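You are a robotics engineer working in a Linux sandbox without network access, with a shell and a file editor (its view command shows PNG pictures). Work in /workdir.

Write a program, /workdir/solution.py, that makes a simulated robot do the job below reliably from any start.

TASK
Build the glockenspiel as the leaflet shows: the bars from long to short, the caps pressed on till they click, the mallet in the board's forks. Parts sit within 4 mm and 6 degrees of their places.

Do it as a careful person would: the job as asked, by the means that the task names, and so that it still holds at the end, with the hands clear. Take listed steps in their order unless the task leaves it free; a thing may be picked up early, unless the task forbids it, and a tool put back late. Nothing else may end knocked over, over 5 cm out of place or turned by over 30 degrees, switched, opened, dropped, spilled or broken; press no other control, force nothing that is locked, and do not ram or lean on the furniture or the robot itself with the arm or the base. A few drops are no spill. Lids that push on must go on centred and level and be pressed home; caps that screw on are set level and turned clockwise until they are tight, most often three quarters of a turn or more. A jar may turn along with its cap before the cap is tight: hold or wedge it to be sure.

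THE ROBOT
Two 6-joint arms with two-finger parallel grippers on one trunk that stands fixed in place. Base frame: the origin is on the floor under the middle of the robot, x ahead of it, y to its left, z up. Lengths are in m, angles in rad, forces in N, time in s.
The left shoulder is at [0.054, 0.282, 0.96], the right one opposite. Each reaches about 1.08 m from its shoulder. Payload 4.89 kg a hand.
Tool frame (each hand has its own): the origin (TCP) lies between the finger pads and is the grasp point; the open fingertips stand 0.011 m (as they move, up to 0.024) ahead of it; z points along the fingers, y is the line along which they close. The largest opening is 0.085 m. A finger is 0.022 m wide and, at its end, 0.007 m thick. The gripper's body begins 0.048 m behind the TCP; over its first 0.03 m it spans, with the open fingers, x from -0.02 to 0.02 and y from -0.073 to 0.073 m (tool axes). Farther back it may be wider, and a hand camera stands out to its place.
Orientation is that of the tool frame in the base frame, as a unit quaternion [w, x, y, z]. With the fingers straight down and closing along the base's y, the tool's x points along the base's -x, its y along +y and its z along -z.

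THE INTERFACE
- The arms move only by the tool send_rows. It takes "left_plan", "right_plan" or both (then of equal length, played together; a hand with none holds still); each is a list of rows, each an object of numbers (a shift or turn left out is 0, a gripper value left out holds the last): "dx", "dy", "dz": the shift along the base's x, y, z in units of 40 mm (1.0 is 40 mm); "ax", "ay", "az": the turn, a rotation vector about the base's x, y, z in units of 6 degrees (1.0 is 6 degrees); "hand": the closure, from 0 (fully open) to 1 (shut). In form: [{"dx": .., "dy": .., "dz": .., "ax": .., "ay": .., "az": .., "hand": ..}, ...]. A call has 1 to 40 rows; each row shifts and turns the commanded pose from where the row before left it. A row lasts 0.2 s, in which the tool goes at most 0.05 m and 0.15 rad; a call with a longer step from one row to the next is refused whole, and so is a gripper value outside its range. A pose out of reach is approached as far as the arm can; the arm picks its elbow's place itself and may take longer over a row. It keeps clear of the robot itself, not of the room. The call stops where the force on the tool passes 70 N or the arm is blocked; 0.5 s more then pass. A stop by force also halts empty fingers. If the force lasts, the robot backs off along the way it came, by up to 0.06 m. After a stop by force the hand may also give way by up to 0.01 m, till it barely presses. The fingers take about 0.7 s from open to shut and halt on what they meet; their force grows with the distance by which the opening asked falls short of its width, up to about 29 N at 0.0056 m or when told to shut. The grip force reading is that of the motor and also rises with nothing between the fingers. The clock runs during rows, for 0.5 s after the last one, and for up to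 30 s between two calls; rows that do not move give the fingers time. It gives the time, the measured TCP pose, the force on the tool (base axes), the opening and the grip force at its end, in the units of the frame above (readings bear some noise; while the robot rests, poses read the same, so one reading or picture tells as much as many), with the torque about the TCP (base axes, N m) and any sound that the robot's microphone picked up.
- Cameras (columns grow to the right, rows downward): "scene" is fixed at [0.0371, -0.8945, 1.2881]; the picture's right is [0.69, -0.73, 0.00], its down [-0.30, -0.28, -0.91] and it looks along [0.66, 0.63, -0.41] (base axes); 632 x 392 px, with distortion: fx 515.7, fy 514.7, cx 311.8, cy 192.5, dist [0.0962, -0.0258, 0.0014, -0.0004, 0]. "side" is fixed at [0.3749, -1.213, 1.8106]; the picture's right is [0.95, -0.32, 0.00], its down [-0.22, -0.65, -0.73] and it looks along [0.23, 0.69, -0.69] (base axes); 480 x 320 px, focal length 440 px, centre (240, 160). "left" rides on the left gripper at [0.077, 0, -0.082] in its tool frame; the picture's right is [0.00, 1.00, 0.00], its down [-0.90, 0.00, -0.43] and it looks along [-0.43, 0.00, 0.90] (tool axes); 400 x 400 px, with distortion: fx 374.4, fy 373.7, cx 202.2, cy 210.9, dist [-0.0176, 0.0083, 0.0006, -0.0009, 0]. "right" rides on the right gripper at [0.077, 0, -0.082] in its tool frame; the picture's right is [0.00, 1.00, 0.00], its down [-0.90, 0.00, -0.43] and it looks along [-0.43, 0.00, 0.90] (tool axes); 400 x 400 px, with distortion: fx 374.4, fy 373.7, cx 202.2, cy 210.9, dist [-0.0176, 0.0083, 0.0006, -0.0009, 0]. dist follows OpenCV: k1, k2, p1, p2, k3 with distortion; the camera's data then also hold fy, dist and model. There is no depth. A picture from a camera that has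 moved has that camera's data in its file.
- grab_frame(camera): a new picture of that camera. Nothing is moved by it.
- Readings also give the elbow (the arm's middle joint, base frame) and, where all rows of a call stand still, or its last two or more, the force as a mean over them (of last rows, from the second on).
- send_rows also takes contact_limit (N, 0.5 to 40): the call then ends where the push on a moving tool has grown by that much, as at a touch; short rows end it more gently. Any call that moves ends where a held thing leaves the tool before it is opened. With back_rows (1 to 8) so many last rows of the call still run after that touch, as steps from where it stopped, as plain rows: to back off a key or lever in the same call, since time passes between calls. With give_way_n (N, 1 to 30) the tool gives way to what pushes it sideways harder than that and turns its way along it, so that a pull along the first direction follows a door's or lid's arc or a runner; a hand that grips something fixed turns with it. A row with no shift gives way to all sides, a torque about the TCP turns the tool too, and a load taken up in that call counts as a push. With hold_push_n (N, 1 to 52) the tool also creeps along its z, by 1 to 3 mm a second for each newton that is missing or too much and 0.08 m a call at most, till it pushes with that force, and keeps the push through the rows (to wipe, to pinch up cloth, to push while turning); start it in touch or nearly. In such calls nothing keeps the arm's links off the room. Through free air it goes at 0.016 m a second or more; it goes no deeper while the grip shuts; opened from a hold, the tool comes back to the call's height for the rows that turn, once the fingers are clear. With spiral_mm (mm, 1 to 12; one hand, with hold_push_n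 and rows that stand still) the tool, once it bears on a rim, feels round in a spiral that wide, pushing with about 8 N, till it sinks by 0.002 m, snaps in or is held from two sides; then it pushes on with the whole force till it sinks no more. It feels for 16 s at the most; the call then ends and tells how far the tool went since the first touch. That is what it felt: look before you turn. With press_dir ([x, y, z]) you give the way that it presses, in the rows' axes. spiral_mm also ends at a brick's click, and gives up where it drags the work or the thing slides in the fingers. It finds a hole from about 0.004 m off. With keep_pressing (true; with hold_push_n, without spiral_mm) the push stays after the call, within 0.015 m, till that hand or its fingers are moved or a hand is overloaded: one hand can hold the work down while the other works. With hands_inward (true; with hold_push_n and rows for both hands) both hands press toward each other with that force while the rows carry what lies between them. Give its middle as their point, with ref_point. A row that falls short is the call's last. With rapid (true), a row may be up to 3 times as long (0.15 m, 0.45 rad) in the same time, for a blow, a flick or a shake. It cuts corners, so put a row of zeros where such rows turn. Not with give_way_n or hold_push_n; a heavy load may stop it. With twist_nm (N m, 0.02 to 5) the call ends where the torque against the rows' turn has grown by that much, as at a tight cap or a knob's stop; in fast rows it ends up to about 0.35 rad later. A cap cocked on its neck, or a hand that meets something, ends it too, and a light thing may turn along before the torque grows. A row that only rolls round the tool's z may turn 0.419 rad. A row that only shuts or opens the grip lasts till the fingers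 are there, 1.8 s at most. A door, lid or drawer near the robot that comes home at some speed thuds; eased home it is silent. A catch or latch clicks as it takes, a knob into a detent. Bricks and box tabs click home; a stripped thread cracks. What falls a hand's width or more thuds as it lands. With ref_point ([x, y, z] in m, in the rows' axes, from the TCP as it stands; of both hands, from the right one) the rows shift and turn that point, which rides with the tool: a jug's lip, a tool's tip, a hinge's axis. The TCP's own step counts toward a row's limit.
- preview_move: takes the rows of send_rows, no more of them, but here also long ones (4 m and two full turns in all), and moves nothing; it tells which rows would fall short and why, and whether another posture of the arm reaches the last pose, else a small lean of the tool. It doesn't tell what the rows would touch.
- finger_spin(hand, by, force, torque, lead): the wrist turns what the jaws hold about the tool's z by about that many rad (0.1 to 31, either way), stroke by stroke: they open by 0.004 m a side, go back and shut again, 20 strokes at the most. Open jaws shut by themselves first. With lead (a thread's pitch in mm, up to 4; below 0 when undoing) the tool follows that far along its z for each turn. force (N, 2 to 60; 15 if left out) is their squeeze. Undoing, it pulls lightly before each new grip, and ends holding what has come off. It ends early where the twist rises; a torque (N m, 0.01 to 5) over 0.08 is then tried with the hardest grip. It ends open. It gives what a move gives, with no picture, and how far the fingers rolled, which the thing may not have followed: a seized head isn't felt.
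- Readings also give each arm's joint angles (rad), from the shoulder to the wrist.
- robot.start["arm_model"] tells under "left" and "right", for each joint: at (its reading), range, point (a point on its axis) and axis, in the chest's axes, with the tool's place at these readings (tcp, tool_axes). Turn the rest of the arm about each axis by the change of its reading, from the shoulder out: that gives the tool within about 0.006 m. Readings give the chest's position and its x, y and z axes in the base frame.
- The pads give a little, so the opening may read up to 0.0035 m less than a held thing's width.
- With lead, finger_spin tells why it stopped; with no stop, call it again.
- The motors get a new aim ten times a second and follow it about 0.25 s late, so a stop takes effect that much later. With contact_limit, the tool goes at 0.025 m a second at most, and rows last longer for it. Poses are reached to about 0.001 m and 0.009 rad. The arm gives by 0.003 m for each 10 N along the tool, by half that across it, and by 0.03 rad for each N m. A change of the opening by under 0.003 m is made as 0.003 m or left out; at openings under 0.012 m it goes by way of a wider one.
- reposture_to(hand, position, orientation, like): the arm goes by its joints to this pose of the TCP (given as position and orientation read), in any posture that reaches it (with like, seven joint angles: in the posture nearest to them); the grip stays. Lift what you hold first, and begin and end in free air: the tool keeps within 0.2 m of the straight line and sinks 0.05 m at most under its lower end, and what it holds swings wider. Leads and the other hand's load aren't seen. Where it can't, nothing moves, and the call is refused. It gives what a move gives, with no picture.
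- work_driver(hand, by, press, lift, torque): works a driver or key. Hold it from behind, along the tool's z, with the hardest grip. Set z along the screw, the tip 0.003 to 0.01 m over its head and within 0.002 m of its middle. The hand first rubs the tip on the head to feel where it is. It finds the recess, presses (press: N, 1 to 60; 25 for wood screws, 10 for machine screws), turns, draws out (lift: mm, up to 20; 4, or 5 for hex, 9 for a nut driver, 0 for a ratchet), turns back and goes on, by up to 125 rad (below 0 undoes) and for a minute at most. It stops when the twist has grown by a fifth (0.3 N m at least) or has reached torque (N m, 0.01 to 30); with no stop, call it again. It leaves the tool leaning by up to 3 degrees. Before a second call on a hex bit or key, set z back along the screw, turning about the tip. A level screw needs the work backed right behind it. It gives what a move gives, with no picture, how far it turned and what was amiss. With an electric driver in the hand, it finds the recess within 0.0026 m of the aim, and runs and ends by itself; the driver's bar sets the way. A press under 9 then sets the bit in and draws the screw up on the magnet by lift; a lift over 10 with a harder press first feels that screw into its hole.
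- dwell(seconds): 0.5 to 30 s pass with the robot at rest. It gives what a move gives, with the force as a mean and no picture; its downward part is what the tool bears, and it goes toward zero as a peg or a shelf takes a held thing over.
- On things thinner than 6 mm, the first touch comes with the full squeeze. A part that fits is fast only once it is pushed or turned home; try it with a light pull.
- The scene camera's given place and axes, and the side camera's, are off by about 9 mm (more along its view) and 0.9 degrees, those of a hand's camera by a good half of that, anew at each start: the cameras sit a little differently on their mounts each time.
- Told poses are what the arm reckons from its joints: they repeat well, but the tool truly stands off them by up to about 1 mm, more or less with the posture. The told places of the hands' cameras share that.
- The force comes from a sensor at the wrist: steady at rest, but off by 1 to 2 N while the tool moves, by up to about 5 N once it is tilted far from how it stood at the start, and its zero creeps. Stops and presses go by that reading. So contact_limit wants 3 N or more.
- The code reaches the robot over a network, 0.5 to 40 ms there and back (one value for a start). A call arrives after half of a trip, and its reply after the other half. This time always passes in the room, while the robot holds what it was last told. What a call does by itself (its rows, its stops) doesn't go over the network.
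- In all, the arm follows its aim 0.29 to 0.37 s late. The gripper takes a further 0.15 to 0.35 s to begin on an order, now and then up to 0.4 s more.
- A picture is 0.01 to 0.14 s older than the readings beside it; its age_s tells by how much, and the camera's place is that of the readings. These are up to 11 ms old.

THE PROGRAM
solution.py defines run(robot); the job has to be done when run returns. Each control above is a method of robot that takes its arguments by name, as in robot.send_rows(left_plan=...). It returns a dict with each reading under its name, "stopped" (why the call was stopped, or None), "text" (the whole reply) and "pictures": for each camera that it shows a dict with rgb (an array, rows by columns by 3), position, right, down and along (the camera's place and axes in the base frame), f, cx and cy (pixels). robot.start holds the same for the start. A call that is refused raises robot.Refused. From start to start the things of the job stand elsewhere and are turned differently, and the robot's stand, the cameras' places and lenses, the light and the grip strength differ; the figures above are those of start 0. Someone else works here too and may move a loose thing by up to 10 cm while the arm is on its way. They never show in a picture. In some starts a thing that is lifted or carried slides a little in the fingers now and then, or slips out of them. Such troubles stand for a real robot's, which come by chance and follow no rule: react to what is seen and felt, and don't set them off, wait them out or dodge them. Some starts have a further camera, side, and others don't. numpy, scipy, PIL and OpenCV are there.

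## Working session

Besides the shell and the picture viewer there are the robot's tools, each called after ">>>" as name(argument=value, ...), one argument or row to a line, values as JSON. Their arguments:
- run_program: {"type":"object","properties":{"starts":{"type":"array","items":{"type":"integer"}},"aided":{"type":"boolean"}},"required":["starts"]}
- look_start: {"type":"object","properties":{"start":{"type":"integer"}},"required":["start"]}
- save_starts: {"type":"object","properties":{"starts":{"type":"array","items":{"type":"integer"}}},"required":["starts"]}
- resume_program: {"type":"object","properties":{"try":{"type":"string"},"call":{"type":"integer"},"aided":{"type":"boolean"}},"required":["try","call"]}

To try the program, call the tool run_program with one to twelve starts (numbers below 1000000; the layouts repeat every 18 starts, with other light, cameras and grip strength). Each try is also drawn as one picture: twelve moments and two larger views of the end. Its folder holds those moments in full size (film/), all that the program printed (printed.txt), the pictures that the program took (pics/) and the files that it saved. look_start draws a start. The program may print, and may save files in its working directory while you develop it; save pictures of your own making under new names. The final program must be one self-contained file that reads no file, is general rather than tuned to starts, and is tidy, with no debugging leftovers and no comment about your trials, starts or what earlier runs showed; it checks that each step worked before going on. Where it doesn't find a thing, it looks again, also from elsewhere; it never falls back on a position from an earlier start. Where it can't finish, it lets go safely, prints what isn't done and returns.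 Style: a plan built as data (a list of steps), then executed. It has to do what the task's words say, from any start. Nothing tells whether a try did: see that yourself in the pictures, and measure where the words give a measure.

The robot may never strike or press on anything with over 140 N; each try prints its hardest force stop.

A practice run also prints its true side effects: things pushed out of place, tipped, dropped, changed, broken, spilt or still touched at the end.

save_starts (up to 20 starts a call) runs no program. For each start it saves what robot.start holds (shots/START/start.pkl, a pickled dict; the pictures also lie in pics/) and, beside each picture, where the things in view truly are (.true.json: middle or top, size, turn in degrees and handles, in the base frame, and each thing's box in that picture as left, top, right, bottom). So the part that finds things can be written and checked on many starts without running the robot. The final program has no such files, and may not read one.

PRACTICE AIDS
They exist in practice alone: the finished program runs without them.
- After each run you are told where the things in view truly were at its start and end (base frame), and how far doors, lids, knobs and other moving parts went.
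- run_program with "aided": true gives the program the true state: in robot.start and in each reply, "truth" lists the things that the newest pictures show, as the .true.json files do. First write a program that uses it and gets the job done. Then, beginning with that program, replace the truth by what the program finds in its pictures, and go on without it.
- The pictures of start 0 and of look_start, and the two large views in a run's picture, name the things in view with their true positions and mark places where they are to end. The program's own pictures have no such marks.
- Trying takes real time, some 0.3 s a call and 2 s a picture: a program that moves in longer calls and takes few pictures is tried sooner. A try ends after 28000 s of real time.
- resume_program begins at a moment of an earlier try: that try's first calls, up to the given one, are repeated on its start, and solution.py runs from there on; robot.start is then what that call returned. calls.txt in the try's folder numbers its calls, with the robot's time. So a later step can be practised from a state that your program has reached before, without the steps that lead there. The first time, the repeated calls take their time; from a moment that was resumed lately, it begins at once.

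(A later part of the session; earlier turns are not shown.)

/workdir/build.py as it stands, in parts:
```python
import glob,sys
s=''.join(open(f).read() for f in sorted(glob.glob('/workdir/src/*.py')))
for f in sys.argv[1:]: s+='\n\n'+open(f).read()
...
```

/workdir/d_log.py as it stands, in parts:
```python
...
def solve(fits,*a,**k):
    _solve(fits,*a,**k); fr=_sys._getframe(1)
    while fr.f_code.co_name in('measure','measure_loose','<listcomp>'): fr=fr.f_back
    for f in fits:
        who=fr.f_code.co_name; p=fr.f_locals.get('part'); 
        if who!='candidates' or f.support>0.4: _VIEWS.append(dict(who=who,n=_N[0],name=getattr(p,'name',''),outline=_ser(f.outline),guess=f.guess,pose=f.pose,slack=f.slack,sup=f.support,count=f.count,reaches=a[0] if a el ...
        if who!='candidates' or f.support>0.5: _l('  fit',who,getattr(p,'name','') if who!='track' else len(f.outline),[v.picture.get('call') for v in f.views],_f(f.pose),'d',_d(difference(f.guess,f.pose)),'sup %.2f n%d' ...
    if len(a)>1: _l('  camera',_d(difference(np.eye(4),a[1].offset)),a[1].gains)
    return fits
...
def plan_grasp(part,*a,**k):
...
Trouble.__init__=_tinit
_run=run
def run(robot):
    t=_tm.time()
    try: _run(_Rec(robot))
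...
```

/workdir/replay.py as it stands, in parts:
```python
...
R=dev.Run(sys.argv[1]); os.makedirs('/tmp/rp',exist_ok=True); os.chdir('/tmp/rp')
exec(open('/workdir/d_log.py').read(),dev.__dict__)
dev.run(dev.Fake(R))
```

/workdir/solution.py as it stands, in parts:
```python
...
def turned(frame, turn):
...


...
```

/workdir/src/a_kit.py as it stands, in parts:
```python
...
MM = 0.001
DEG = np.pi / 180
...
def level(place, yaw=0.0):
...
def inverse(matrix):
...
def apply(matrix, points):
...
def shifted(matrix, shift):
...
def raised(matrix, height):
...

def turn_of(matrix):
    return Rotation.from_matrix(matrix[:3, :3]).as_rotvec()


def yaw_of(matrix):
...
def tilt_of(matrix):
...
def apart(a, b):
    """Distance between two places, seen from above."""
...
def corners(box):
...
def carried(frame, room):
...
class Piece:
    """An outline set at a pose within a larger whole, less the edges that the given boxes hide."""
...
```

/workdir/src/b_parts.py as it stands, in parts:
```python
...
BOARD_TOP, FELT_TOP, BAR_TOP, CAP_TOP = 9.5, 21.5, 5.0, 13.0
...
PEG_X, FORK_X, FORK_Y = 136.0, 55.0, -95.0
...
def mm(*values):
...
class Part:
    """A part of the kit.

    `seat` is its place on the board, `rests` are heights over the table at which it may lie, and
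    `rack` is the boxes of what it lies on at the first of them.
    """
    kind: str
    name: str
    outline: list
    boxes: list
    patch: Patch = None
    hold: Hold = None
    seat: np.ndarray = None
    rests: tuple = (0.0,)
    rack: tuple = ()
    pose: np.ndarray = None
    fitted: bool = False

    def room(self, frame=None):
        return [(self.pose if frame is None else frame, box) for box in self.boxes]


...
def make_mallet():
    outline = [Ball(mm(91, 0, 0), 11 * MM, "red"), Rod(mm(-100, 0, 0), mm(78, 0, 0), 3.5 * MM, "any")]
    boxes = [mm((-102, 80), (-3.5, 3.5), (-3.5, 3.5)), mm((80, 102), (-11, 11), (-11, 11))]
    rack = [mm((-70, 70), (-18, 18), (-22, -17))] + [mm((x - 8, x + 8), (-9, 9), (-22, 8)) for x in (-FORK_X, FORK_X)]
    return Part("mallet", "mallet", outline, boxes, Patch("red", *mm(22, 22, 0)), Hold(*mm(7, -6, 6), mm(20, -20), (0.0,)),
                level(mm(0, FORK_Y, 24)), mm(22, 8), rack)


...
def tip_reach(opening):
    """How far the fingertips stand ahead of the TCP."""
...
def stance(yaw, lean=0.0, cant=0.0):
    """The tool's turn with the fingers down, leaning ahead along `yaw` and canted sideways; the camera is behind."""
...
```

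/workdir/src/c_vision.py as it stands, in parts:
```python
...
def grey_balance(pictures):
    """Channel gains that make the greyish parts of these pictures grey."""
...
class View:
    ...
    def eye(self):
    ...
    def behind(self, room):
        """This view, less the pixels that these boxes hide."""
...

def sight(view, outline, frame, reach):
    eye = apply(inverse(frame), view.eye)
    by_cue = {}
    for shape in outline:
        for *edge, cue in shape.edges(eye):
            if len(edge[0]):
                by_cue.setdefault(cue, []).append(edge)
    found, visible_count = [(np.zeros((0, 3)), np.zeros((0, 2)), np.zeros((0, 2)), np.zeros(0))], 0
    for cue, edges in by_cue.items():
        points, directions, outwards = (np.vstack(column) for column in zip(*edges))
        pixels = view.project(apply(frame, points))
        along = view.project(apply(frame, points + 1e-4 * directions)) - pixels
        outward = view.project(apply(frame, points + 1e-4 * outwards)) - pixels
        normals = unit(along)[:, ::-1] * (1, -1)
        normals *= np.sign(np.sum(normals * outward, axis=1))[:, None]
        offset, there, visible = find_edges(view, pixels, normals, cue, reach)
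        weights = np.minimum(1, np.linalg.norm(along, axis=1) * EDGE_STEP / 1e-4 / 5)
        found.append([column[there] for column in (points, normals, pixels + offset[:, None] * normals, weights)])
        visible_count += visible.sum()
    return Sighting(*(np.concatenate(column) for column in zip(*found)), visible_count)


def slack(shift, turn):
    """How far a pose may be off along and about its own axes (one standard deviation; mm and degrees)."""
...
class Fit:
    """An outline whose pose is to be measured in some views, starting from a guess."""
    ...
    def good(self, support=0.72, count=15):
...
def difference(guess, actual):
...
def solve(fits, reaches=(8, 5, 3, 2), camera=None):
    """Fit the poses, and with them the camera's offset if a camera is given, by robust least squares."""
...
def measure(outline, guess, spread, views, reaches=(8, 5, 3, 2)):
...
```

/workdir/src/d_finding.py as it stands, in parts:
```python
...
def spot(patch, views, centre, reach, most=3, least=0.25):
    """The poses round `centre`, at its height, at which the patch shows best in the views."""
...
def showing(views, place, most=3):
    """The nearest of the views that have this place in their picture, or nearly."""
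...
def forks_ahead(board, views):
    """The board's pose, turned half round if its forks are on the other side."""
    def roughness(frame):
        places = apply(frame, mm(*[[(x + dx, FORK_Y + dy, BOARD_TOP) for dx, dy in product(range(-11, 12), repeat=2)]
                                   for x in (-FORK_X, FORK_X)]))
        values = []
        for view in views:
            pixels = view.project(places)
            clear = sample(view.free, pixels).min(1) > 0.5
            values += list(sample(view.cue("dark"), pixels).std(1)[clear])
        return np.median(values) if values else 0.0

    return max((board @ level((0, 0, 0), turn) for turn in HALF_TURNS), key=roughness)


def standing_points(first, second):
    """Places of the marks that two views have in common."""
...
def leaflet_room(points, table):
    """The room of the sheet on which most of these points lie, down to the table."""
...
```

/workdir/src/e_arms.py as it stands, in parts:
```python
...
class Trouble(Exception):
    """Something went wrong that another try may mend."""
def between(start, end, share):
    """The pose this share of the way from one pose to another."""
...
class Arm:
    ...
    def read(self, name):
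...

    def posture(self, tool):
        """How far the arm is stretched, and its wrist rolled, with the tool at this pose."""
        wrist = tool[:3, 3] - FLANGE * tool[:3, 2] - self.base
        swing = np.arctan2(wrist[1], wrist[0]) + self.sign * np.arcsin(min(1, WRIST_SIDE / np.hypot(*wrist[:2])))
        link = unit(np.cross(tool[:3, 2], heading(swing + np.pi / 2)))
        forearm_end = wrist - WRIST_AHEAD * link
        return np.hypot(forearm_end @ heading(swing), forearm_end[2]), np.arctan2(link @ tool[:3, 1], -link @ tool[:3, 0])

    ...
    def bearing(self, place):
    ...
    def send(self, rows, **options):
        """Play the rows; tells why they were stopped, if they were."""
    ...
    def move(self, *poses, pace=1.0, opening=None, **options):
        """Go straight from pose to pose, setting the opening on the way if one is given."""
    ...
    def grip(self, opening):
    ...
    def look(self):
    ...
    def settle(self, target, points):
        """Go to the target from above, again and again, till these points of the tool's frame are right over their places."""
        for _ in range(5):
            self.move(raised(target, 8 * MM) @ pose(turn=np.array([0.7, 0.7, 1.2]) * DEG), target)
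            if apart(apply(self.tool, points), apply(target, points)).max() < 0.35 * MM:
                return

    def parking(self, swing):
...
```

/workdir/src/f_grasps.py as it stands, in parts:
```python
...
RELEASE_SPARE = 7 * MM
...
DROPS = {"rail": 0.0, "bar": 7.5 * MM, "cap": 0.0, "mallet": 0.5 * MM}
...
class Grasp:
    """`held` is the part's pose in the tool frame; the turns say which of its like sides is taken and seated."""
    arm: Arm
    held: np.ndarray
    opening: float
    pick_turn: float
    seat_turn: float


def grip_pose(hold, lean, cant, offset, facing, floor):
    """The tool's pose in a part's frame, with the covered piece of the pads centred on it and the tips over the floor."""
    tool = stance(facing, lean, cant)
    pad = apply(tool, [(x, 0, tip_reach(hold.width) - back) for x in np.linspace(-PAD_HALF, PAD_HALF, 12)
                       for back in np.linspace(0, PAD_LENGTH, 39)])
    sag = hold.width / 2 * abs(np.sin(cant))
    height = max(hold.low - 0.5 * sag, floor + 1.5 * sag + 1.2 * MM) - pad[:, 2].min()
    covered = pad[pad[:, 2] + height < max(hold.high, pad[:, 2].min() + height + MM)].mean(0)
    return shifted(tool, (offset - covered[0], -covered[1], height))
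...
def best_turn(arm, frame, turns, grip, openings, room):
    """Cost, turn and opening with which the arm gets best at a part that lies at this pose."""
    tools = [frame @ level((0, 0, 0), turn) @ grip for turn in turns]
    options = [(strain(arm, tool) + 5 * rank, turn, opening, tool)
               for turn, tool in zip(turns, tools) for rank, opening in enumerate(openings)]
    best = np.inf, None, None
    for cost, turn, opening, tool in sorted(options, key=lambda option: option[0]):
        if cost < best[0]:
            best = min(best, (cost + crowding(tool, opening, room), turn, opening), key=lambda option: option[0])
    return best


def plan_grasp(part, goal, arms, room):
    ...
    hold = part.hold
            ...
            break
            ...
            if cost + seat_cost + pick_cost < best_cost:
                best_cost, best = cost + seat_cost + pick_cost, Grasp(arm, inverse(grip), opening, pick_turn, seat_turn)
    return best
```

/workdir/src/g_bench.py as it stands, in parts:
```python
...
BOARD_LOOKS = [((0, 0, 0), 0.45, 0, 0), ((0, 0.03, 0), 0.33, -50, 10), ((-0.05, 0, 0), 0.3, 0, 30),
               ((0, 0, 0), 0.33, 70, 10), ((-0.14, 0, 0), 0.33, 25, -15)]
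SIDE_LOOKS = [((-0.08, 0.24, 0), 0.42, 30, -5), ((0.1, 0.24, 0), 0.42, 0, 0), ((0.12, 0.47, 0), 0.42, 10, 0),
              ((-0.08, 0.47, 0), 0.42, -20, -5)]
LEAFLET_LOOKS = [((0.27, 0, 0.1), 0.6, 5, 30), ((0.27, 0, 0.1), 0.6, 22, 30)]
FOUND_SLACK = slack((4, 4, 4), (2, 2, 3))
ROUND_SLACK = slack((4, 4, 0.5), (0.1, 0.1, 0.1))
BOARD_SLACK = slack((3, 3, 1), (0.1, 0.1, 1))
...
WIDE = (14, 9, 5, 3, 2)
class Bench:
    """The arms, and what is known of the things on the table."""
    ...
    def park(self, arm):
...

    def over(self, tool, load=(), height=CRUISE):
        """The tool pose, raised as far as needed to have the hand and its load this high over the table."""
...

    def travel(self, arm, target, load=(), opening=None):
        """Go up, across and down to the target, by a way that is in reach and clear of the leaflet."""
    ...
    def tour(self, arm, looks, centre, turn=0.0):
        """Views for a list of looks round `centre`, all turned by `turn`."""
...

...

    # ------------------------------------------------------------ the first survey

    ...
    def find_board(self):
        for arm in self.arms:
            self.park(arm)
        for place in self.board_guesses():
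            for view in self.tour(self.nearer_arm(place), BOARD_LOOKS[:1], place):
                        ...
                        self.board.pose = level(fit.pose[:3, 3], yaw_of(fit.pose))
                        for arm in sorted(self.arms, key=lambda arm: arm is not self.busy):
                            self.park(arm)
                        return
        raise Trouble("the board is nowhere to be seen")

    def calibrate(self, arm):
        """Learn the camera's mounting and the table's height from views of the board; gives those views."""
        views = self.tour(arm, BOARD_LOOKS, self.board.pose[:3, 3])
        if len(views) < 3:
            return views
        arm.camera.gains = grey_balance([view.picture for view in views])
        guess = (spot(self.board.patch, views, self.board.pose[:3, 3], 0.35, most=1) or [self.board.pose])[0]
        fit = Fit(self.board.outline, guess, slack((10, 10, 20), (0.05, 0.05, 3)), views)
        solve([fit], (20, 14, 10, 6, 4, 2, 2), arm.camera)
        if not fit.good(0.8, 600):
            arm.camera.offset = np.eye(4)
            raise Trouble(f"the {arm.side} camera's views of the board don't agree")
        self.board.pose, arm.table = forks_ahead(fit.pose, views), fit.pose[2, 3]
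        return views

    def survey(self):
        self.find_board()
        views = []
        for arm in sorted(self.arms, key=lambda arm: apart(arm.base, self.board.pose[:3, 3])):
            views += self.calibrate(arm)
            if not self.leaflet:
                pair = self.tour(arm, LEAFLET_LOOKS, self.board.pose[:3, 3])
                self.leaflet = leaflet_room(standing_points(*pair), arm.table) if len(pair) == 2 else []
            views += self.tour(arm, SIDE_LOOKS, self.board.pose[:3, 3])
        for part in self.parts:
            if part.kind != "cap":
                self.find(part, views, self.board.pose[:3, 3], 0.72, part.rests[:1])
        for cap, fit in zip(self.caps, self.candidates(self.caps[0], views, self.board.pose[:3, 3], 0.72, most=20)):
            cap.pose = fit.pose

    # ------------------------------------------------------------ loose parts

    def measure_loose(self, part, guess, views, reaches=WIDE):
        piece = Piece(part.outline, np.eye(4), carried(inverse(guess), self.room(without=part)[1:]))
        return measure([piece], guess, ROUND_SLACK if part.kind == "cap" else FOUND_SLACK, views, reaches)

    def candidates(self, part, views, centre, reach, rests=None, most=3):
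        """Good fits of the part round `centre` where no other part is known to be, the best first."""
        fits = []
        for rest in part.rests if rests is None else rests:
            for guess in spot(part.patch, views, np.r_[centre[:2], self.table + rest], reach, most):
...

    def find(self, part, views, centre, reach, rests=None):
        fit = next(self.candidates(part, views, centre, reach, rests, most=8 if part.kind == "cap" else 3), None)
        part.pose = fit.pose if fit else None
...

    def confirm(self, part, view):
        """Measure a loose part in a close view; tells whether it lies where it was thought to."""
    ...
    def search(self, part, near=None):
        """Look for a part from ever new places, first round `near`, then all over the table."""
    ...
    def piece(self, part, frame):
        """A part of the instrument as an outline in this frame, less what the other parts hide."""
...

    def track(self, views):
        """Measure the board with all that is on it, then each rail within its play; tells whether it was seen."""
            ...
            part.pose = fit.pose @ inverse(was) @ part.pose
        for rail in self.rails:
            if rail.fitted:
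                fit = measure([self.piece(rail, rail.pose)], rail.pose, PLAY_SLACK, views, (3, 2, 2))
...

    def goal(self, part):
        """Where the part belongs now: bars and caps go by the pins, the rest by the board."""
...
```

View /workdir/v/a.png

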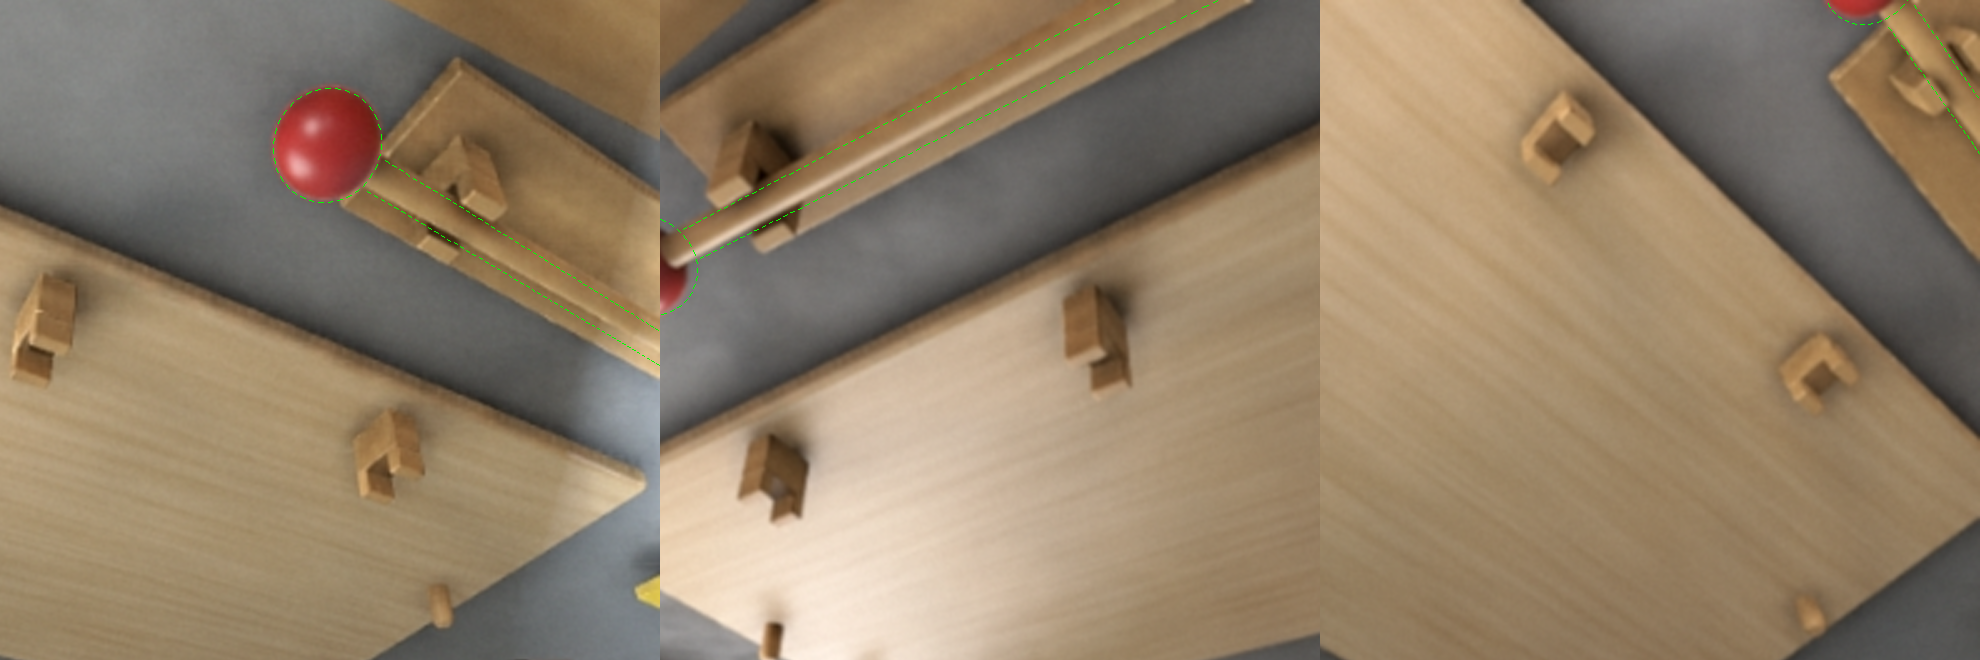

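```bash
cd /workdir && python3 - <<'EOF'
def sub(f,a,b,n=1):
    s=open('src/'+f).read(); assert a in s,(f,a); open('src/'+f,'w').write(s.replace(a,b) if n==0 else s.replace(a,b,n))
sub('c_vision.py','''            if len(edge[0]):
''','''            if len(edge[0]) and (cue != "any" or reach <= 5):
''')
sub('c_vision.py','''def sight(view, outline, frame, reach):
''','''def sight(view, outline, frame, reach):
    """Seek the outline's edges within `reach` pixels; those with no cue of their own only from close by."""
''')
sub('b_parts.py','mm(20, -20), (0.0,))','mm(32, 20), (0.0,))')
sub('e_arms.py','''        for _ in range(5):
            self.move(raised(target, 8 * MM) @ pose(turn=np.array([0.7, 0.7, 1.2]) * DEG), target)
            if apart(apply(self.tool, points), apply(target, points)).max() < 0.35 * MM:
                return
''','''        self.move(target, pace=0.4)
        for _ in range(5):
            if apart(apply(self.tool, points), apply(target, points)).max() < 0.45 * MM:
                return
            aim = between(self.tool, target, 0.7)
            self.move(raised(aim, 8 * MM) @ pose(turn=np.array([0.7, 0.7, 1.2]) * DEG), aim, pace=0.12)
''')
sub('e_arms.py','''Go to the target from above, again and again, till these points of the tool's frame are right over their places.''','''Go to the target, and anew from above till these points of the tool's frame are right over their places.''')

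s=open('src/g_bench.py').read()
a=s.index('    def calibrate(self, arm):'); b=s.index('    def candidates(')
s=s[:a]+'''    def calibrate(self, arm):
        """Learn the camera's mounting and the table's height from views of the bare board."""
        views = self.tour(arm, BOARD_LOOKS, self.board.pose[:3, 3])
        if len(views) < 3:
            return
        arm.camera.gains = grey_balance([view.picture for view in views])
        guess = (spot(self.board.patch, views, self.board.pose[:3, 3], 0.35, most=1) or [self.board.pose])[0]
        fit = Fit(self.board.outline, guess, slack((10, 10, 20), (0.05, 0.05, 3)), views)
        solve([fit], (20, 14, 10, 6, 4, 2, 2), arm.camera)
        if not fit.good(0.8, 600):
            arm.camera.offset = np.eye(4)
            raise Trouble(f"the {arm.side} camera's views of the board don't agree")
        self.board.pose, arm.table = forks_ahead(fit.pose, views), fit.pose[2, 3]

    def find_leaflet(self):
        for arm in self.arms_by_nearness():
            pair = self.tour(arm, LEAFLET_LOOKS, self.board.pose[:3, 3])
            self.leaflet = leaflet_room(standing_points(*pair), arm.table) if len(pair) == 2 else []
            if self.leaflet:
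                return

    def take_stock(self):
        """Look over the whole table, and find the instrument and all loose parts anew."""
        loose = [part for part in self.parts if not part.fitted]
        views = [view for arm in self.arms_by_nearness() for view in self.tour(arm, STOCK_LOOKS, self.board.pose[:3, 3])]
        self.follow_board(views)
        centre = self.board.pose[:3, 3]
        for part in loose:
            part.pose = None
        for part in loose:
            if part.kind != "cap":
                self.find(part, views, centre, 0.72)
        caps = [part for part in loose if part.kind == "cap"]
        for cap, fit in zip(caps, self.candidates(self.caps[0], views, centre, 0.72, most=20)):
            cap.pose = fit.pose

    # ------------------------------------------------------------ loose parts

    def measure_loose(self, part, guess, views, reaches=WIDE):
        """Fit a loose part; one that seems to lie flat is measured again as lying exactly so."""
        others = self.room(without=part)[1:]

        def fit_from(start, spread, steps):
            return measure([Piece(part.outline, np.eye(4), carried(inverse(start), others))], start, spread, views, steps)

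        fit = fit_from(guess, ROUND_SLACK if part.kind == "cap" else FOUND_SLACK, reaches)
        rest = min(self.table + np.array(part.rests), key=lambda height: abs(height - fit.pose[2, 3]))
        if fit.good(0.5) and part.kind != "cap" and abs(rest - fit.pose[2, 3]) < 4 * MM and tilt_of(fit.pose) < 3 * DEG:
            flat = fit_from(level((*fit.pose[:2, 3], rest), yaw_of(fit.pose)), FLAT_SLACK, (5, 3, 2))
            return flat if flat.support > fit.support - 0.08 else fit
        return fit

'''+s[b:]
s=s.replace('''SIDE_LOOKS = [((-0.08, 0.24, 0), 0.42, 30, -5), ((0.1, 0.24, 0), 0.42, 0, 0), ((0.12, 0.47, 0), 0.42, 10, 0),
              ((-0.08, 0.47, 0), 0.42, -20, -5)]''','''STOCK_LOOKS = [((-0.14, 0.03, 0), 0.38, 25, -15), ((0.03, 0.03, 0), 0.42, 0, 0), ((0.1, 0.24, 0), 0.42, 0, 0),
               ((0.12, 0.47, 0), 0.42, 10, 0), ((-0.08, 0.47, 0), 0.42, -20, -5), ((-0.08, 0.24, 0), 0.42, 30, -5)]''')
s=s.replace('''ROUND_SLACK =''','''FLAT_SLACK = slack((2, 2, 0.3), (0.1, 0.1, 1))
ROUND_SLACK =''')
s=s.replace('''    # ------------------------------------------------------------ the first survey''','''    def arms_by_nearness(self):
        return sorted(self.arms, key=lambda arm: apart(arm.base, self.board.pose[:3, 3]))

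    # ------------------------------------------------------------ surveys''')
s=s.replace('''    def candidates(self, part, views, centre, reach, rests=None, most=3):''','''    def candidates(self, part, views, centre, reach, most):''').replace("for rest in part.rests if rests is None else rests:","for rest in part.rests:")
s=s.replace('''    def find(self, part, views, centre, reach, rests=None):
        fit = next(self.candidates(part, views, centre, reach, rests, most''','''    def find(self, part, views, centre, reach):
        fit = next(self.candidates(part, views, centre, reach, most''')
a=s.index('    def track(self, views):'); b=s.index('        for rail in self.rails:\n            if rail.fitted')
s=s[:a]+'''    def track(self, views, guess=None):
        """Measure the board with all that is on it, then each rail within its play; tells whether it was seen."""
        was = self.board.pose
        outline = [self.piece(part, was) for part in self.built]
        fit = measure(outline, was if guess is None else guess, BOARD_SLACK, views, WIDE)
        if not fit.good(0.65, 40):
            return False
        for part in self.built:
            part.pose = fit.pose @ inverse(was) @ part.pose
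'''+s[b:]
s=s.replace('''    def goal(self, part):''','''    def follow_board(self, views):
        """Measure the instrument, also where it has been moved since it was last seen."""
        was = self.board.pose
        views = showing(views, was[:3, 3], most=4)
        if self.track(views):
            return
        for guess in spot(self.board.patch, views, was[:3, 3], 0.4, least=0.1):
            if self.track(views, guess if guess[:2, 0] @ was[:2, 0] > 0 else turned(guess, np.pi)):
                return
        raise Trouble("the board isn't to be seen")

    def goal(self, part):''')
open('src/g_bench.py','w').write(s)
sub('a_kit.py','''def turn_of(matrix):''','''def turned(matrix, yaw):
    """The pose, turned about its own z."""
    return matrix @ level((0, 0, 0), yaw)


def turn_of(matrix):''')
sub('d_finding.py','board @ level((0, 0, 0), turn) for','turned(board, turn) for')
sub('f_grasps.py','frame @ level((0, 0, 0), turn) @ grip','turned(frame, turn) @ grip')
sub('f_grasps.py','''    """`held` is the part's pose in the tool frame; the turns say which of its like sides is taken and seated."""
    arm: Arm
''','''    """`held` is the part's pose in the tool frame; the turns say which of its like sides is taken and seated."""
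    part: Part
    arm: Arm
''')
sub('f_grasps.py','''best_cost, best = cost + seat_cost + pick_cost, Grasp(arm, inverse(grip), opening, pick_turn, seat_turn)''','''best_cost = cost + seat_cost + pick_cost
                best = Grasp(part, arm, inverse(grip), opening, pick_turn, seat_turn)''')
sub('f_grasps.py','''    seat_turn: float
''','''    seat_turn: float

    @property
    def load(self):
        return self.part.room(self.held)

    @property
    def pose(self):
        """The held part's pose in the base frame."""
        return self.arm.tool @ self.held
''')
sub('b_parts.py','''    fitted: bool = False
''','''    fitted: bool = False
    clicked: bool = False
''')
EOF
cat > src/h_build.py <<'EOF'


# ---------------------------------------------------------------- building

POISE = 22 * MM
TOUCH = 5.0
CAP_PUSH = 50.0
DOWN = [0, 0, -1]
HELD_SLACKS = {"rail": slack((3, 0.7, 1.5), (0.5, 3, 0.5)), "bar": slack((3, 0.7, 1.5), (1.5, 3, 0.7)),
               "cap": slack((3, 0.7, 0.4), (1, 2, 0.01)), "mallet": slack((3, 0.4, 2), (0.01, 3, 0.3))}
SEATED_SLACK = slack((2, 2, 3), (3, 3, 2))


class Builder:
    """Takes the parts and fits them, one at a time."""

    def __init__(self, bench):
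        self.bench = bench
        self.grasp = None
        self.taken_from = None

    # ------------------------------------------------------------ taking a part

    def choose(self, part):
        """A grasp for the part; of the caps, which are all alike, the nearest one that can be taken."""
        bench = self.bench
        if part.kind == "cap":
            loose = [cap for cap in bench.caps if not cap.fitted and cap.pose is not None]
            others = sorted(loose, key=lambda cap: apart(cap.pose[:3, 3], bench.goal(part)[:3, 3]))
            for place in [cap.pose for cap in others]:
                other = next(cap for cap in loose + [part] if cap.pose is place)
                part.pose, other.pose = other.pose, part.pose
                grasp = plan_grasp(part, bench.goal(part), bench.arms, bench.room(without=part))
                if grasp:
                    return grasp
        if part.pose is None:
            bench.search(part)
        grasp = plan_grasp(part, bench.goal(part), bench.arms, bench.room(without=part))
        if grasp is None:
            raise Trouble(f"no hand gets at the {part.name}")
        return grasp

    def pick(self, part):
        bench = self.bench
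        for _ in range(4):
            grasp = self.choose(part)
            arm, part.pose = grasp.arm, turned(part.pose, grasp.pick_turn)
            bench.travel(arm, bench.over(part.pose @ inverse(grasp.held)), opening=grasp.opening)
            if bench.confirm(part, arm.look()):
                break
        else:
            raise Trouble(f"the {part.name} doesn't stay where it was seen")
        tool = part.pose @ inverse(grasp.held)
        arm.move(raised(tool, 30 * MM))
        if arm.move(tool, contact_limit=TOUCH):
            raise Trouble(f"the fingers met something on their way to the {part.name}")
        arm.grip(0.0)
        grasp.held = inverse(arm.tool) @ part.pose
        self.grasp, self.taken_from, part.pose = grasp, part.pose, None
        self.see_held()

    def holding(self):
        return self.grasp is not None and -4.5 * MM < self.grasp.arm.opening - self.grasp.part.hold.width < 3 * MM

    def see_held(self):
        """Measure how the part lies in the hand; gives the view, less what the part hides."""
        grasp, part = self.grasp, self.grasp.part
        if not self.holding():
            raise Trouble(f"the {part.name} isn't in the hand")
        view = grasp.arm.look()
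        fit = measure(part.outline, grasp.pose, HELD_SLACKS[part.kind], [view], (24, *WIDE))
        if not fit.good(0.6, 10):
            raise Trouble(f"the {part.name} doesn't lie in the hand as it should")
        grasp.held = inverse(grasp.arm.tool) @ fit.pose
        return view.behind(part.room(fit.pose))

    # ------------------------------------------------------------ seating it

    def seat(self, height=0.0):
        """The pose that the held part has when it is this high over its seat."""
        return raised(turned(self.bench.goal(self.grasp.part), self.grasp.seat_turn), height)

    def miss(self, height):
        """How far the held part's corners are from where they would be this high over its seat: aside, and up."""
        ends = corners(self.grasp.part.boxes[0])
        off = apply(self.grasp.pose, ends) - apply(self.seat(height), ends)
        return apart(off, 0).max(), np.abs(off[:, 2]).max()

    def align(self):
        """Bring the held part right over its seat, measuring both in the same pictures."""
        bench, grasp, arm = self.bench, self.grasp, self.grasp.arm
        first = self.seat(50 * MM) @ inverse(grasp.held)
        if grasp.part.kind == "rail":
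            end = apply(self.seat(), mm(-PEG_X, 0, 0))
            first = shifted(first, end - apply(first @ arm.mount, (0, -0.04, 0.24)))
        bench.travel(arm, bench.over(first, grasp.load), grasp.load)
        views = []
        for _ in range(4):
            views = views[:1] + [self.see_held()]
            if not bench.track(views):
                raise Trouble("the board isn't where it was")
            aside, up = self.miss(POISE)
            if aside < 0.9 * MM and up < 3 * MM:
                return
            target = self.seat(POISE) @ inverse(grasp.held)
            if aside > 10 * MM:
                bench.travel(arm, raised(target, 25 * MM), grasp.load)
            arm.settle(target, apply(grasp.held, corners(grasp.part.boxes[0])))

    def lower(self):
        """Lower the held part onto its pegs or pins; tells whether it went on."""
        grasp, arm, drop = self.grasp, self.grasp.arm, DROPS[self.grasp.part.kind]
        arm.move(raised(arm.tool, self.seat(drop)[2, 3] - grasp.pose[2, 3]), contact_limit=TOUCH)
        if grasp.part.kind == "cap":
            self.push(grasp.part, arm, spiral_mm=4)
        self.see_held()
        aside, up = self.miss(drop)
        return aside < 2.5 * MM and up < (7 * MM if grasp.part.kind == "cap" else 4 * MM)

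    def push(self, cap, arm, **options):
        arm.send([{}] * 8, hold_push_n=CAP_PUSH, press_dir=DOWN, **options)
        cap.clicked = cap.clicked or arm.heard("click")

    def release(self):
        """Open the fingers a little and draw them up."""
        arm = self.grasp.arm
        arm.grip(max(self.grasp.part.hold.width + RELEASE_SPARE, 15 * MM))
        self.grasp = None
        arm.move(raised(arm.tool, 50 * MM), pace=0.4)

    def inspect(self, part, view):
        """Tells whether the view shows the part on its seat."""
        bench = self.bench
        part.fitted = False
        bench.track([view.behind(part.room(bench.goal(part)))])
        part.pose = goal = bench.goal(part)
        fit = measure([bench.piece(part, goal)], goal, SEATED_SLACK, [view], WIDE)
        off = difference(goal, fit.pose)
        part.fitted = fit.good(0.6, 10) and np.all(np.abs(off[:3]) < 2.5 * MM) and np.all(np.abs(off[3:5]) < 3 * DEG)
        part.pose = goal @ level((*off[:2], 0), off[5]) if part.fitted else None
        return part.fitted

    def fit(self, part):
        self.pick(part)
        arm = self.grasp.arm
        for _ in range(3):
            self.align()
            if self.lower():
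                break
        else:
            raise Trouble(f"the {part.name} won't go on")
        self.release()
        if not self.inspect(part, arm.look()):
            raise Trouble(f"the {part.name} doesn't sit right")

    def press(self, cap):
        """Press a cap that hasn't clicked yet with the shut fingertips."""
        if cap.clicked:
            return
        bench, arm = self.bench, self.bench.busy
        top = raised(cap.pose, CAP_TOP * MM)[:3, 3]
        tool = stance(arm.bearing(top))
        tool = shifted(tool, top - apply(tool, (0, 0, tip_reach(0))))
        bench.travel(arm, raised(tool, 20 * MM), opening=0.0)
        arm.move(raised(tool, -2 * MM), contact_limit=TOUCH)
        self.push(cap, arm)
        arm.move(raised(arm.tool, 50 * MM), pace=0.4)

    # ------------------------------------------------------------ after a mishap

    def put_back(self):
        """Set down what the hand still holds where it was taken from."""
        if self.holding():
            arm, tool = self.grasp.arm, self.taken_from @ inverse(self.grasp.held)
            self.bench.travel(arm, raised(tool, 25 * MM), self.grasp.load)
            arm.move(raised(tool, -2 * MM), contact_limit=TOUCH)
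            self.grasp.part.pose = self.grasp.pose
            self.release()
        self.grasp = None


# ---------------------------------------------------------------- the plan

TRIES = 4


@dataclass
class Step:
    """What is to be done, the action that does and checks it, and what goes before another try."""
    words: str
    action: callable
    subject: tuple = ()
    afresh: callable = None


def make_plan(bench, builder):
    plan = [Step("find the board", bench.find_board)]
    plan += [Step(f"calibrate the {arm.side} camera", bench.calibrate, (arm,)) for arm in bench.arms]
    plan += [Step("find the leaflet", bench.find_leaflet), Step("find the parts", bench.take_stock)]
    for part in bench.parts:
        plan.append(Step(f"fit the {part.name}", builder.fit, (part,), bench.take_stock))
        if part.kind == "cap":
            plan.append(Step(f"press {part.name} home", builder.press, (part,), bench.take_stock))
    return plan


def carry_out(step, builder):
    """Tells whether the step worked, at once or at a later try."""
    for attempt in range(TRIES):
        try:
            builder.put_back()
            if attempt and step.afresh:
                step.afresh()
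            step.action(*step.subject)
            return True
        except (Trouble, builder.bench.robot.Refused) as trouble:
            print(f"Trying to {step.words}: {trouble}.")
    return False


def run(robot):
    bench = Bench(robot)
    builder = Builder(bench)
    plan = make_plan(bench, builder)
    while plan and carry_out(plan[0], builder):
        plan.pop(0)
    if plan:
        print("Not done:", "; ".join(step.words for step in plan))
    carry_out(Step("clear the hands", bench.park_all), builder)
EOF
python3 - <<'EOF'
def sub(f,a,b):
    s=open('/workdir/src/'+f).read(); assert a in s,(f,a); open('/workdir/src/'+f,'w').write(s.replace(a,b,1))
sub('e_arms.py','''    def posture(self, tool):''','''    def heard(self, sound):
        return sound in self.reading["text"]

    def posture(self, tool):''')
sub('g_bench.py','''    def over(self''','''    def park_all(self):
        for arm in sorted(self.arms, key=lambda arm: arm is not self.busy):
            self.park(arm)

    def over(self''')
sub('g_bench.py','''        for arm in self.arms:
            self.park(arm)
        for place in self.board_guesses''','''        self.park_all()
        for place in self.board_guesses''')
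sub('g_bench.py','''                        for arm in sorted(self.arms, key=lambda arm: arm is not self.busy):
                            self.park(arm)
''','''                        self.park_all()
''')
s=open('/workdir/d_log.py').read()
s=s.replace("p=fr.f_locals.get('part'); ","p=fr.f_locals.get('part'); ").replace("in('measure','measure_loose','<listcomp>')","in('measure','measure_loose','fit_from','<listcomp>')")
s=s.replace("_run=run\n","_run=run\nTRIES=2\n")
open('/workdir/d_log.py','w').write(s)
EOF
python3 build.py d_log.py && python3 -c "import ast;ast.parse(open('/workdir/solution.py').read())" && python3 -m pyflakes solution.py 2>&1 | head
```

```text
python3.13: No module named pyflakes
```

>>> run_program(
  starts=[18],
)

```text
start 18: the program ran to its end; ended at 431 s after 296 calls; force stops 0; side effects: none; picture: runs/012_start18/film.png
truly, at the start (base frame, m): glockenspiel board middle [0.827, -0.09, 0.735], turned -93.0 degrees; red felted rail middle [0.769, -0.329, 0.739], turned -178.0 degrees; green felted rail middle [0.881, -0.572, 0.736], turned -76.0 degrees; red bar middle [0.717, 0.245, 0.734], turned -98.0 degrees; orange bar middle [0.97, 0.206, 0.734], turned -90.0 degrees; yellow bar middle [0.701, 0.136, 0.734], turned -98.0 degrees; green bar middle [0.97, 0.316, 0.734], turned -90.0 degrees; teal bar middle [0.97, 0.151, 0.734], turned -90.0 degrees; blue bar middle [0.725, 0.299, 0.734], turned -98.0 degrees; purple bar middle [0.97, 0.261, 0.734], turned -90.0 degrees; pink bar middle [0.709, 0.19, 0.734], turned -98.0 degrees; mallet middle [0.662, -0.013, 0.741], turned -96.0 degrees; pin cap middle [0.677, -0.386, 0.726], turned -179.0 degrees; pin cap middle [0.758, -0.42, 0.726], turned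 -43.0 degrees; pin cap middle [0.813, -0.366, 0.726], turned -170.0 degrees; pin cap middle [0.723, -0.387, 0.726], turned 35.0 degrees
truly, at the end (base frame, m): glockenspiel board middle [0.827, -0.09, 0.735], turned -93.0 degrees; red felted rail middle [0.882, -0.092, 0.748], turned -97.0 degrees; green felted rail middle [0.807, -0.088, 0.745], turned 90.0 degrees; red bar middle [0.851, 0.023, 0.753], turned -93.0 degrees; orange bar middle [0.848, -0.011, 0.753], turned -94.0 degrees; yellow bar middle [0.846, -0.042, 0.753], turned -93.0 degrees; green bar middle [0.844, -0.074, 0.753], turned -93.0 degrees; teal bar middle [0.843, -0.107, 0.753], turned -93.0 degrees; blue bar middle [0.842, -0.138, 0.753], turned -92.0 degrees; purple bar middle [0.839, -0.17, 0.753], turned -93.0 degrees; pink bar middle [0.837, -0.202, 0.753], turned -95.0 degrees; mallet middle [0.662, -0.013, 0.741], turned -96.0 degrees; pin cap middle [0.677, -0.386, 0.726], turned -179.0 degrees; pin cap middle [0.758, -0.42, 0.726], turned -43.0 degrees; pin cap middle [0.813, -0.366, 0.726], turned -170.0 degrees; pin cap middle [0.723, -0.387, 0.726], turned 35.0 degrees
Trying to fit the pink bar: the pink bar doesn't sit right.
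Trying to fit the pink bar: no hand gets at the pink bar.
Not done: fit the pink bar; fit the cap 1; press cap 1 home; fit the cap 2; press cap 2 home; fit the cap 3; press cap 3 home; fit the cap 4; press cap 4 home; fit the cap 5; press cap 5 home; fit the cap 6; press cap 6 home; fit the cap 7; press cap 7 home; fit the cap 8; press cap 8 home; fit the mallet
```

```bash
cd /workdir; grep -v "   #" runs/012_start18/log.txt | sed -n '/plan red rail/,/plan orange/p' | cut -c1-150; echo ...; grep -E "inspect|TROUBLE|real" runs/012_start18/log.txt | cut -c1-150;  grep -E "mallet" runs/012_start18/log.txt | head -3 | cut -c1-150
```

```text
plan red rail (769.3 -327.6 719.0|y2.3 t0.1) right lean 5 cant -0 x -1 open 32 turns 0 180 0.1s
  fit confirm red rail [60] (768.3 -327.2 720.9|y2.4 t1.1) d (-0.93 0.45 1.91|1.10 0.15 0.03) sup 0.95 n252
  fit confirm red rail [60] (769.0 -327.6 720.1|y2.4 t0.0) d (0.68 -0.44 0.21|0.01 -0.03 -0.01) sup 0.95 n253
  fit see_held red rail [64] (769.6 -326.8 720.1|y2.8 t0.8) d (0.64 0.84 -0.01|0.23 -0.71 0.42) sup 0.98 n104
  fit see_held red rail [67] (866.6 -227.1 848.6|y83.0 t0.8) d (0.60 -0.25 0.10|0.19 0.49 -0.10) sup 0.98 n110
  fit track 1 [67] (826.6 -88.5 719.2|y-93.2 t0.1) d (-0.70 0.01 0.02|0.00 0.00 0.04) sup 1.00 n124
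  fit see_held red rail [74] (881.6 -91.2 749.8|y83.6 t0.4) d (0.45 -0.02 -0.13|-0.12 -0.33 0.08) sup 0.97 n104
  fit track 1 [67, 74] (826.6 -88.6 719.8|y-93.2 t0.1) d (0.12 0.00 0.54|0.02 0.02 -0.06) sup 1.00 n184
  fit see_held red rail [76] (881.8 -91.0 729.2|y83.6 t0.6) d (0.06 -0.10 -0.08|0.04 -0.08 0.05) sup 0.98 n111
  fit track 1 [79] (826.6 -88.2 719.8|y-93.3 t0.1) d (-0.42 -0.00 0.07|0.01 0.00 -0.03) sup 1.00 n80
  fit inspect red rail [79] (882.1 -90.4 727.5|y-96.4 t0.5) d (-0.96 0.23 -1.73|0.17 0.50 0.14) sup 0.95 n249
plan green rail (880.7 -571.3 718.8|y103.8 t0.0) right lean 5 cant -0 x -1 open 32 turns 180 180 0.2s
  fit confirm green rail [81] (880.8 -573.4 717.2|y-76.2 t0.7) d (2.03 -0.38 -1.60|0.13 -0.66 -0.02) sup 0.96 n265
  fit confirm green rail [81] (880.3 -571.6 719.7|y-76.3 t0.0) d (-1.77 -0.03 -0.21|0.00 -0.02 -0.03) sup 0.95 n260
  fit see_held green rail [85] (879.9 -572.4 719.4|y-76.3 t0.6) d (0.62 -0.58 -0.23|0.13 -0.58 -0.00) sup 0.96 n108
  fit see_held green rail [88] (807.7 -222.1 847.8|y90.0 t0.1) d (0.97 0.74 0.34|-0.06 0.05 -0.04) sup 0.97 n112
  fit track 2 [88] (826.6 -88.7 719.7|y-93.2 t0.0) d (0.43 0.07 -0.11|0.11 0.02 0.04) sup 0.91 n357
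  fit track 1 [88] (881.9 -92.1 729.2|y-96.4 t0.0) d (1.30 -0.09 -0.02|0.00 0.00 0.00) sup 1.00 n143
  fit see_held green rail [94] (807.1 -87.2 751.2|y90.0 t0.1) d (0.21 0.01 0.02|0.03 0.16 -0.06) sup 0.97 n114
  fit track 2 [88, 94] (826.4 -88.7 719.6|y-93.1 t0.0) d (0.05 -0.27 -0.13|-0.00 -0.02 0.15) sup 0.98 n426
  fit track 1 [88, 94] (881.5 -92.3 729.1|y-96.2 t0.0) d (0.26 -0.14 -0.02|0.00 0.00 0.08) sup 0.99 n172
  fit see_held green rail [97] (806.4 -87.5 751.3|y90.1 t0.0) d (-0.06 0.22 0.19|-0.01 -0.08 0.00) sup 0.97 n111
  fit track 2 [88, 97] (826.4 -88.7 719.7|y-93.1 t0.0) d (-0.02 0.06 0.07|0.01 -0.01 -0.03) sup 0.98 n424
  fit track 1 [88, 97] (881.5 -92.3 729.1|y-96.2 t0.0) d (0.07 -0.09 -0.01|0.00 -0.00 0.05) sup 1.00 n171
  fit see_held green rail [99] (806.2 -87.3 729.4|y90.2 t0.3) d (-0.06 0.08 -0.28|0.04 -0.11 0.05) sup 0.98 n109
  fit track 2 [102] (826.3 -88.6 719.9|y-93.5 t0.0) d (-0.02 -0.13 0.22|0.02 0.03 -0.36) sup 0.89 n160
  fit track 1 [102] (881.3 -92.6 729.4|y-96.6 t0.0) d (-0.01 0.00 0.01|0.00 0.00 -0.03) sup 0.89 n102
  fit inspect green rail [102] (806.4 -86.7 727.5|y-89.9 t0.6) d (-0.72 -0.19 -1.90|-0.28 0.52 0.27) sup 0.97 n254
plan red bar (717.0 244.3 730.3|y171.6 t0.0) left lean 15 cant -0 x -3 open 41 turns 180 0 0.1s
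  fit confirm red bar [105] (716.1 244.0 731.4|y-8.4 t0.2) d (-0.92 -0.43 1.08|0.15 0.08 0.03) sup 0.99 n193
  fit confirm red bar [105] (716.5 243.9 730.8|y-8.4 t0.0) d (0.46 0.00 0.34|0.00 -0.01 0.00) sup 1.00 n194
  fit see_held red bar [109] (716.2 243.4 730.9|y-8.4 t0.1) d (-0.26 -0.58 0.12|0.01 -0.06 -0.09) sup 0.99 n156
  fit see_held red bar [112] (850.1 22.5 800.6|y-4.2 t0.5) d (0.27 0.29 -0.22|-0.31 -0.02 -0.01) sup 0.94 n146
  fit track 3 [112] (826.3 -90.6 719.0|y-93.2 t0.1) d (1.97 0.17 -0.89|-0.08 0.03 0.25) sup 0.77 n218
  fit track 1 [112] (880.7 -94.4 728.4|y-96.2 t0.1) d (0.05 -0.70 -0.02|0.00 -0.00 0.06) sup 0.85 n79
  fit track 1 [112] (806.5 -89.3 728.5|y-89.7 t0.1) d (0.54 -0.01 0.02|0.00 0.00 -0.03) sup 0.92 n73
  fit see_held red bar [115] (848.7 19.8 772.0|y-3.7 t0.2) d (-0.43 -0.16 0.19|0.02 0.12 -0.12) sup 0.97 n151
  fit track 3 [112, 115] (826.4 -90.7 718.7|y-93.2 t0.1) d (0.04 0.06 -0.31|-0.00 0.03 0.07) sup 0.81 n390
  fit track 1 [112, 115] (880.6 -94.4 728.1|y-96.1 t0.1) d (0.05 -0.20 -0.00|0.00 -0.00 0.02) sup 0.52 n78
  fit track 1 [112, 115] (806.5 -89.9 728.2|y-89.7 t0.1) d (0.47 -0.03 -0.02|0.00 -0.00 -0.06) sup 0.80 n116
  fit see_held red bar [117] (849.1 19.8 757.6|y-3.7 t0.2) d (-0.08 0.18 0.23|0.08 -0.14 0.06) sup 0.94 n144
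  fit track 3 [120] (826.4 -90.4 718.9|y-93.2 t0.1) d (-0.23 0.01 0.23|0.01 0.03 -0.08) sup 0.87 n294
  fit track 1 [120] (880.6 -93.9 728.3|y-96.3 t0.1) d (-0.26 -0.19 0.00|0.00 0.00 -0.01) sup 0.58 n67
  fit track 1 [120] (806.4 -89.8 728.4|y-89.8 t0.1) d (0.11 -0.10 0.00|0.00 0.00 -0.09) sup 0.92 n96
  fit inspect red bar [120] (850.1 20.0 749.9|y-3.1 t0.2) d (0.53 0.19 -0.21|0.15 -0.08 0.27) sup 0.95 n179
plan orange bar (970.4 205.5 730.4|y0.0 t0.0) left lean 15 cant -0 x -3 open 41 turns 0 0 0.1s
...
  fit inspect red rail [79] (882.1 -90.4 727.5|y-96.4 t0.5) d (-0.96 0.23 -1.73|0.17 0.50 0.14) sup 0.95 n249
  fit inspect green rail [102] (806.4 -86.7 727.5|y-89.9 t0.6) d (-0.72 -0.19 -1.90|-0.28 0.52 0.27) sup 0.97 n254
  fit inspect red bar [120] (850.1 20.0 749.9|y-3.1 t0.2) d (0.53 0.19 -0.21|0.15 -0.08 0.27) sup 0.95 n179
  fit inspect orange bar [138] (846.7 -11.6 750.7|y-3.8 t0.3) d (-0.77 -1.07 0.42|0.17 0.25 -0.89) sup 0.94 n171
  fit inspect yellow bar [158] (845.5 -42.3 750.0|y-2.9 t0.1) d (-0.72 0.15 0.22|0.13 -0.08 0.17) sup 0.98 n175
  fit inspect green bar [176] (844.1 -75.0 749.6|y-2.8 t0.2) d (-0.33 -0.34 -0.52|0.23 -0.08 0.09) sup 0.90 n157
  fit inspect teal bar [192] (842.2 -107.4 749.7|y-2.5 t0.2) d (-0.16 -0.57 -0.70|0.20 -0.13 0.11) sup 0.98 n163
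  fit inspect blue bar [208] (842.2 -139.0 749.4|y-2.3 t0.4) d (1.76 0.33 -0.96|-0.26 -0.26 -0.13) sup 0.97 n156
  fit inspect purple bar [240] (839.0 -170.9 749.4|y-3.2 t0.3) d (-0.51 -0.04 -0.04|0.05 -0.27 0.10) sup 0.98 n151
  fit inspect pink bar [269] (836.4 -201.7 750.4|y-4.7 t0.7) d (-0.02 -0.13 -2.55|0.58 -0.34 -0.23) sup 0.97 n141
TROUBLE #269 the pink bar doesn't sit right
TROUBLE #294 no hand gets at the pink bar
real 359 cpu 69
  fit candidates mallet [34, 47, 49] (661.2 -13.5 739.0|y-95.5 t0.5) d (-0.14 -0.83 -1.49|0.00 -0.47 0.46) sup 0.95 n474
  fit candidates mallet [34, 47, 49] (661.2 -13.3 740.4|y-95.5 t0.0) d (-0.16 -0.01 -0.03|0.00 0.00 0.02) sup 0.95 n471
  fit candidates mallet [34, 47, 49] (661.2 -14.0 733.7|y-95.6 t2.7) d (0.42 -0.78 7.27|0.01 -2.74 0.39) sup 0.93 n464
```

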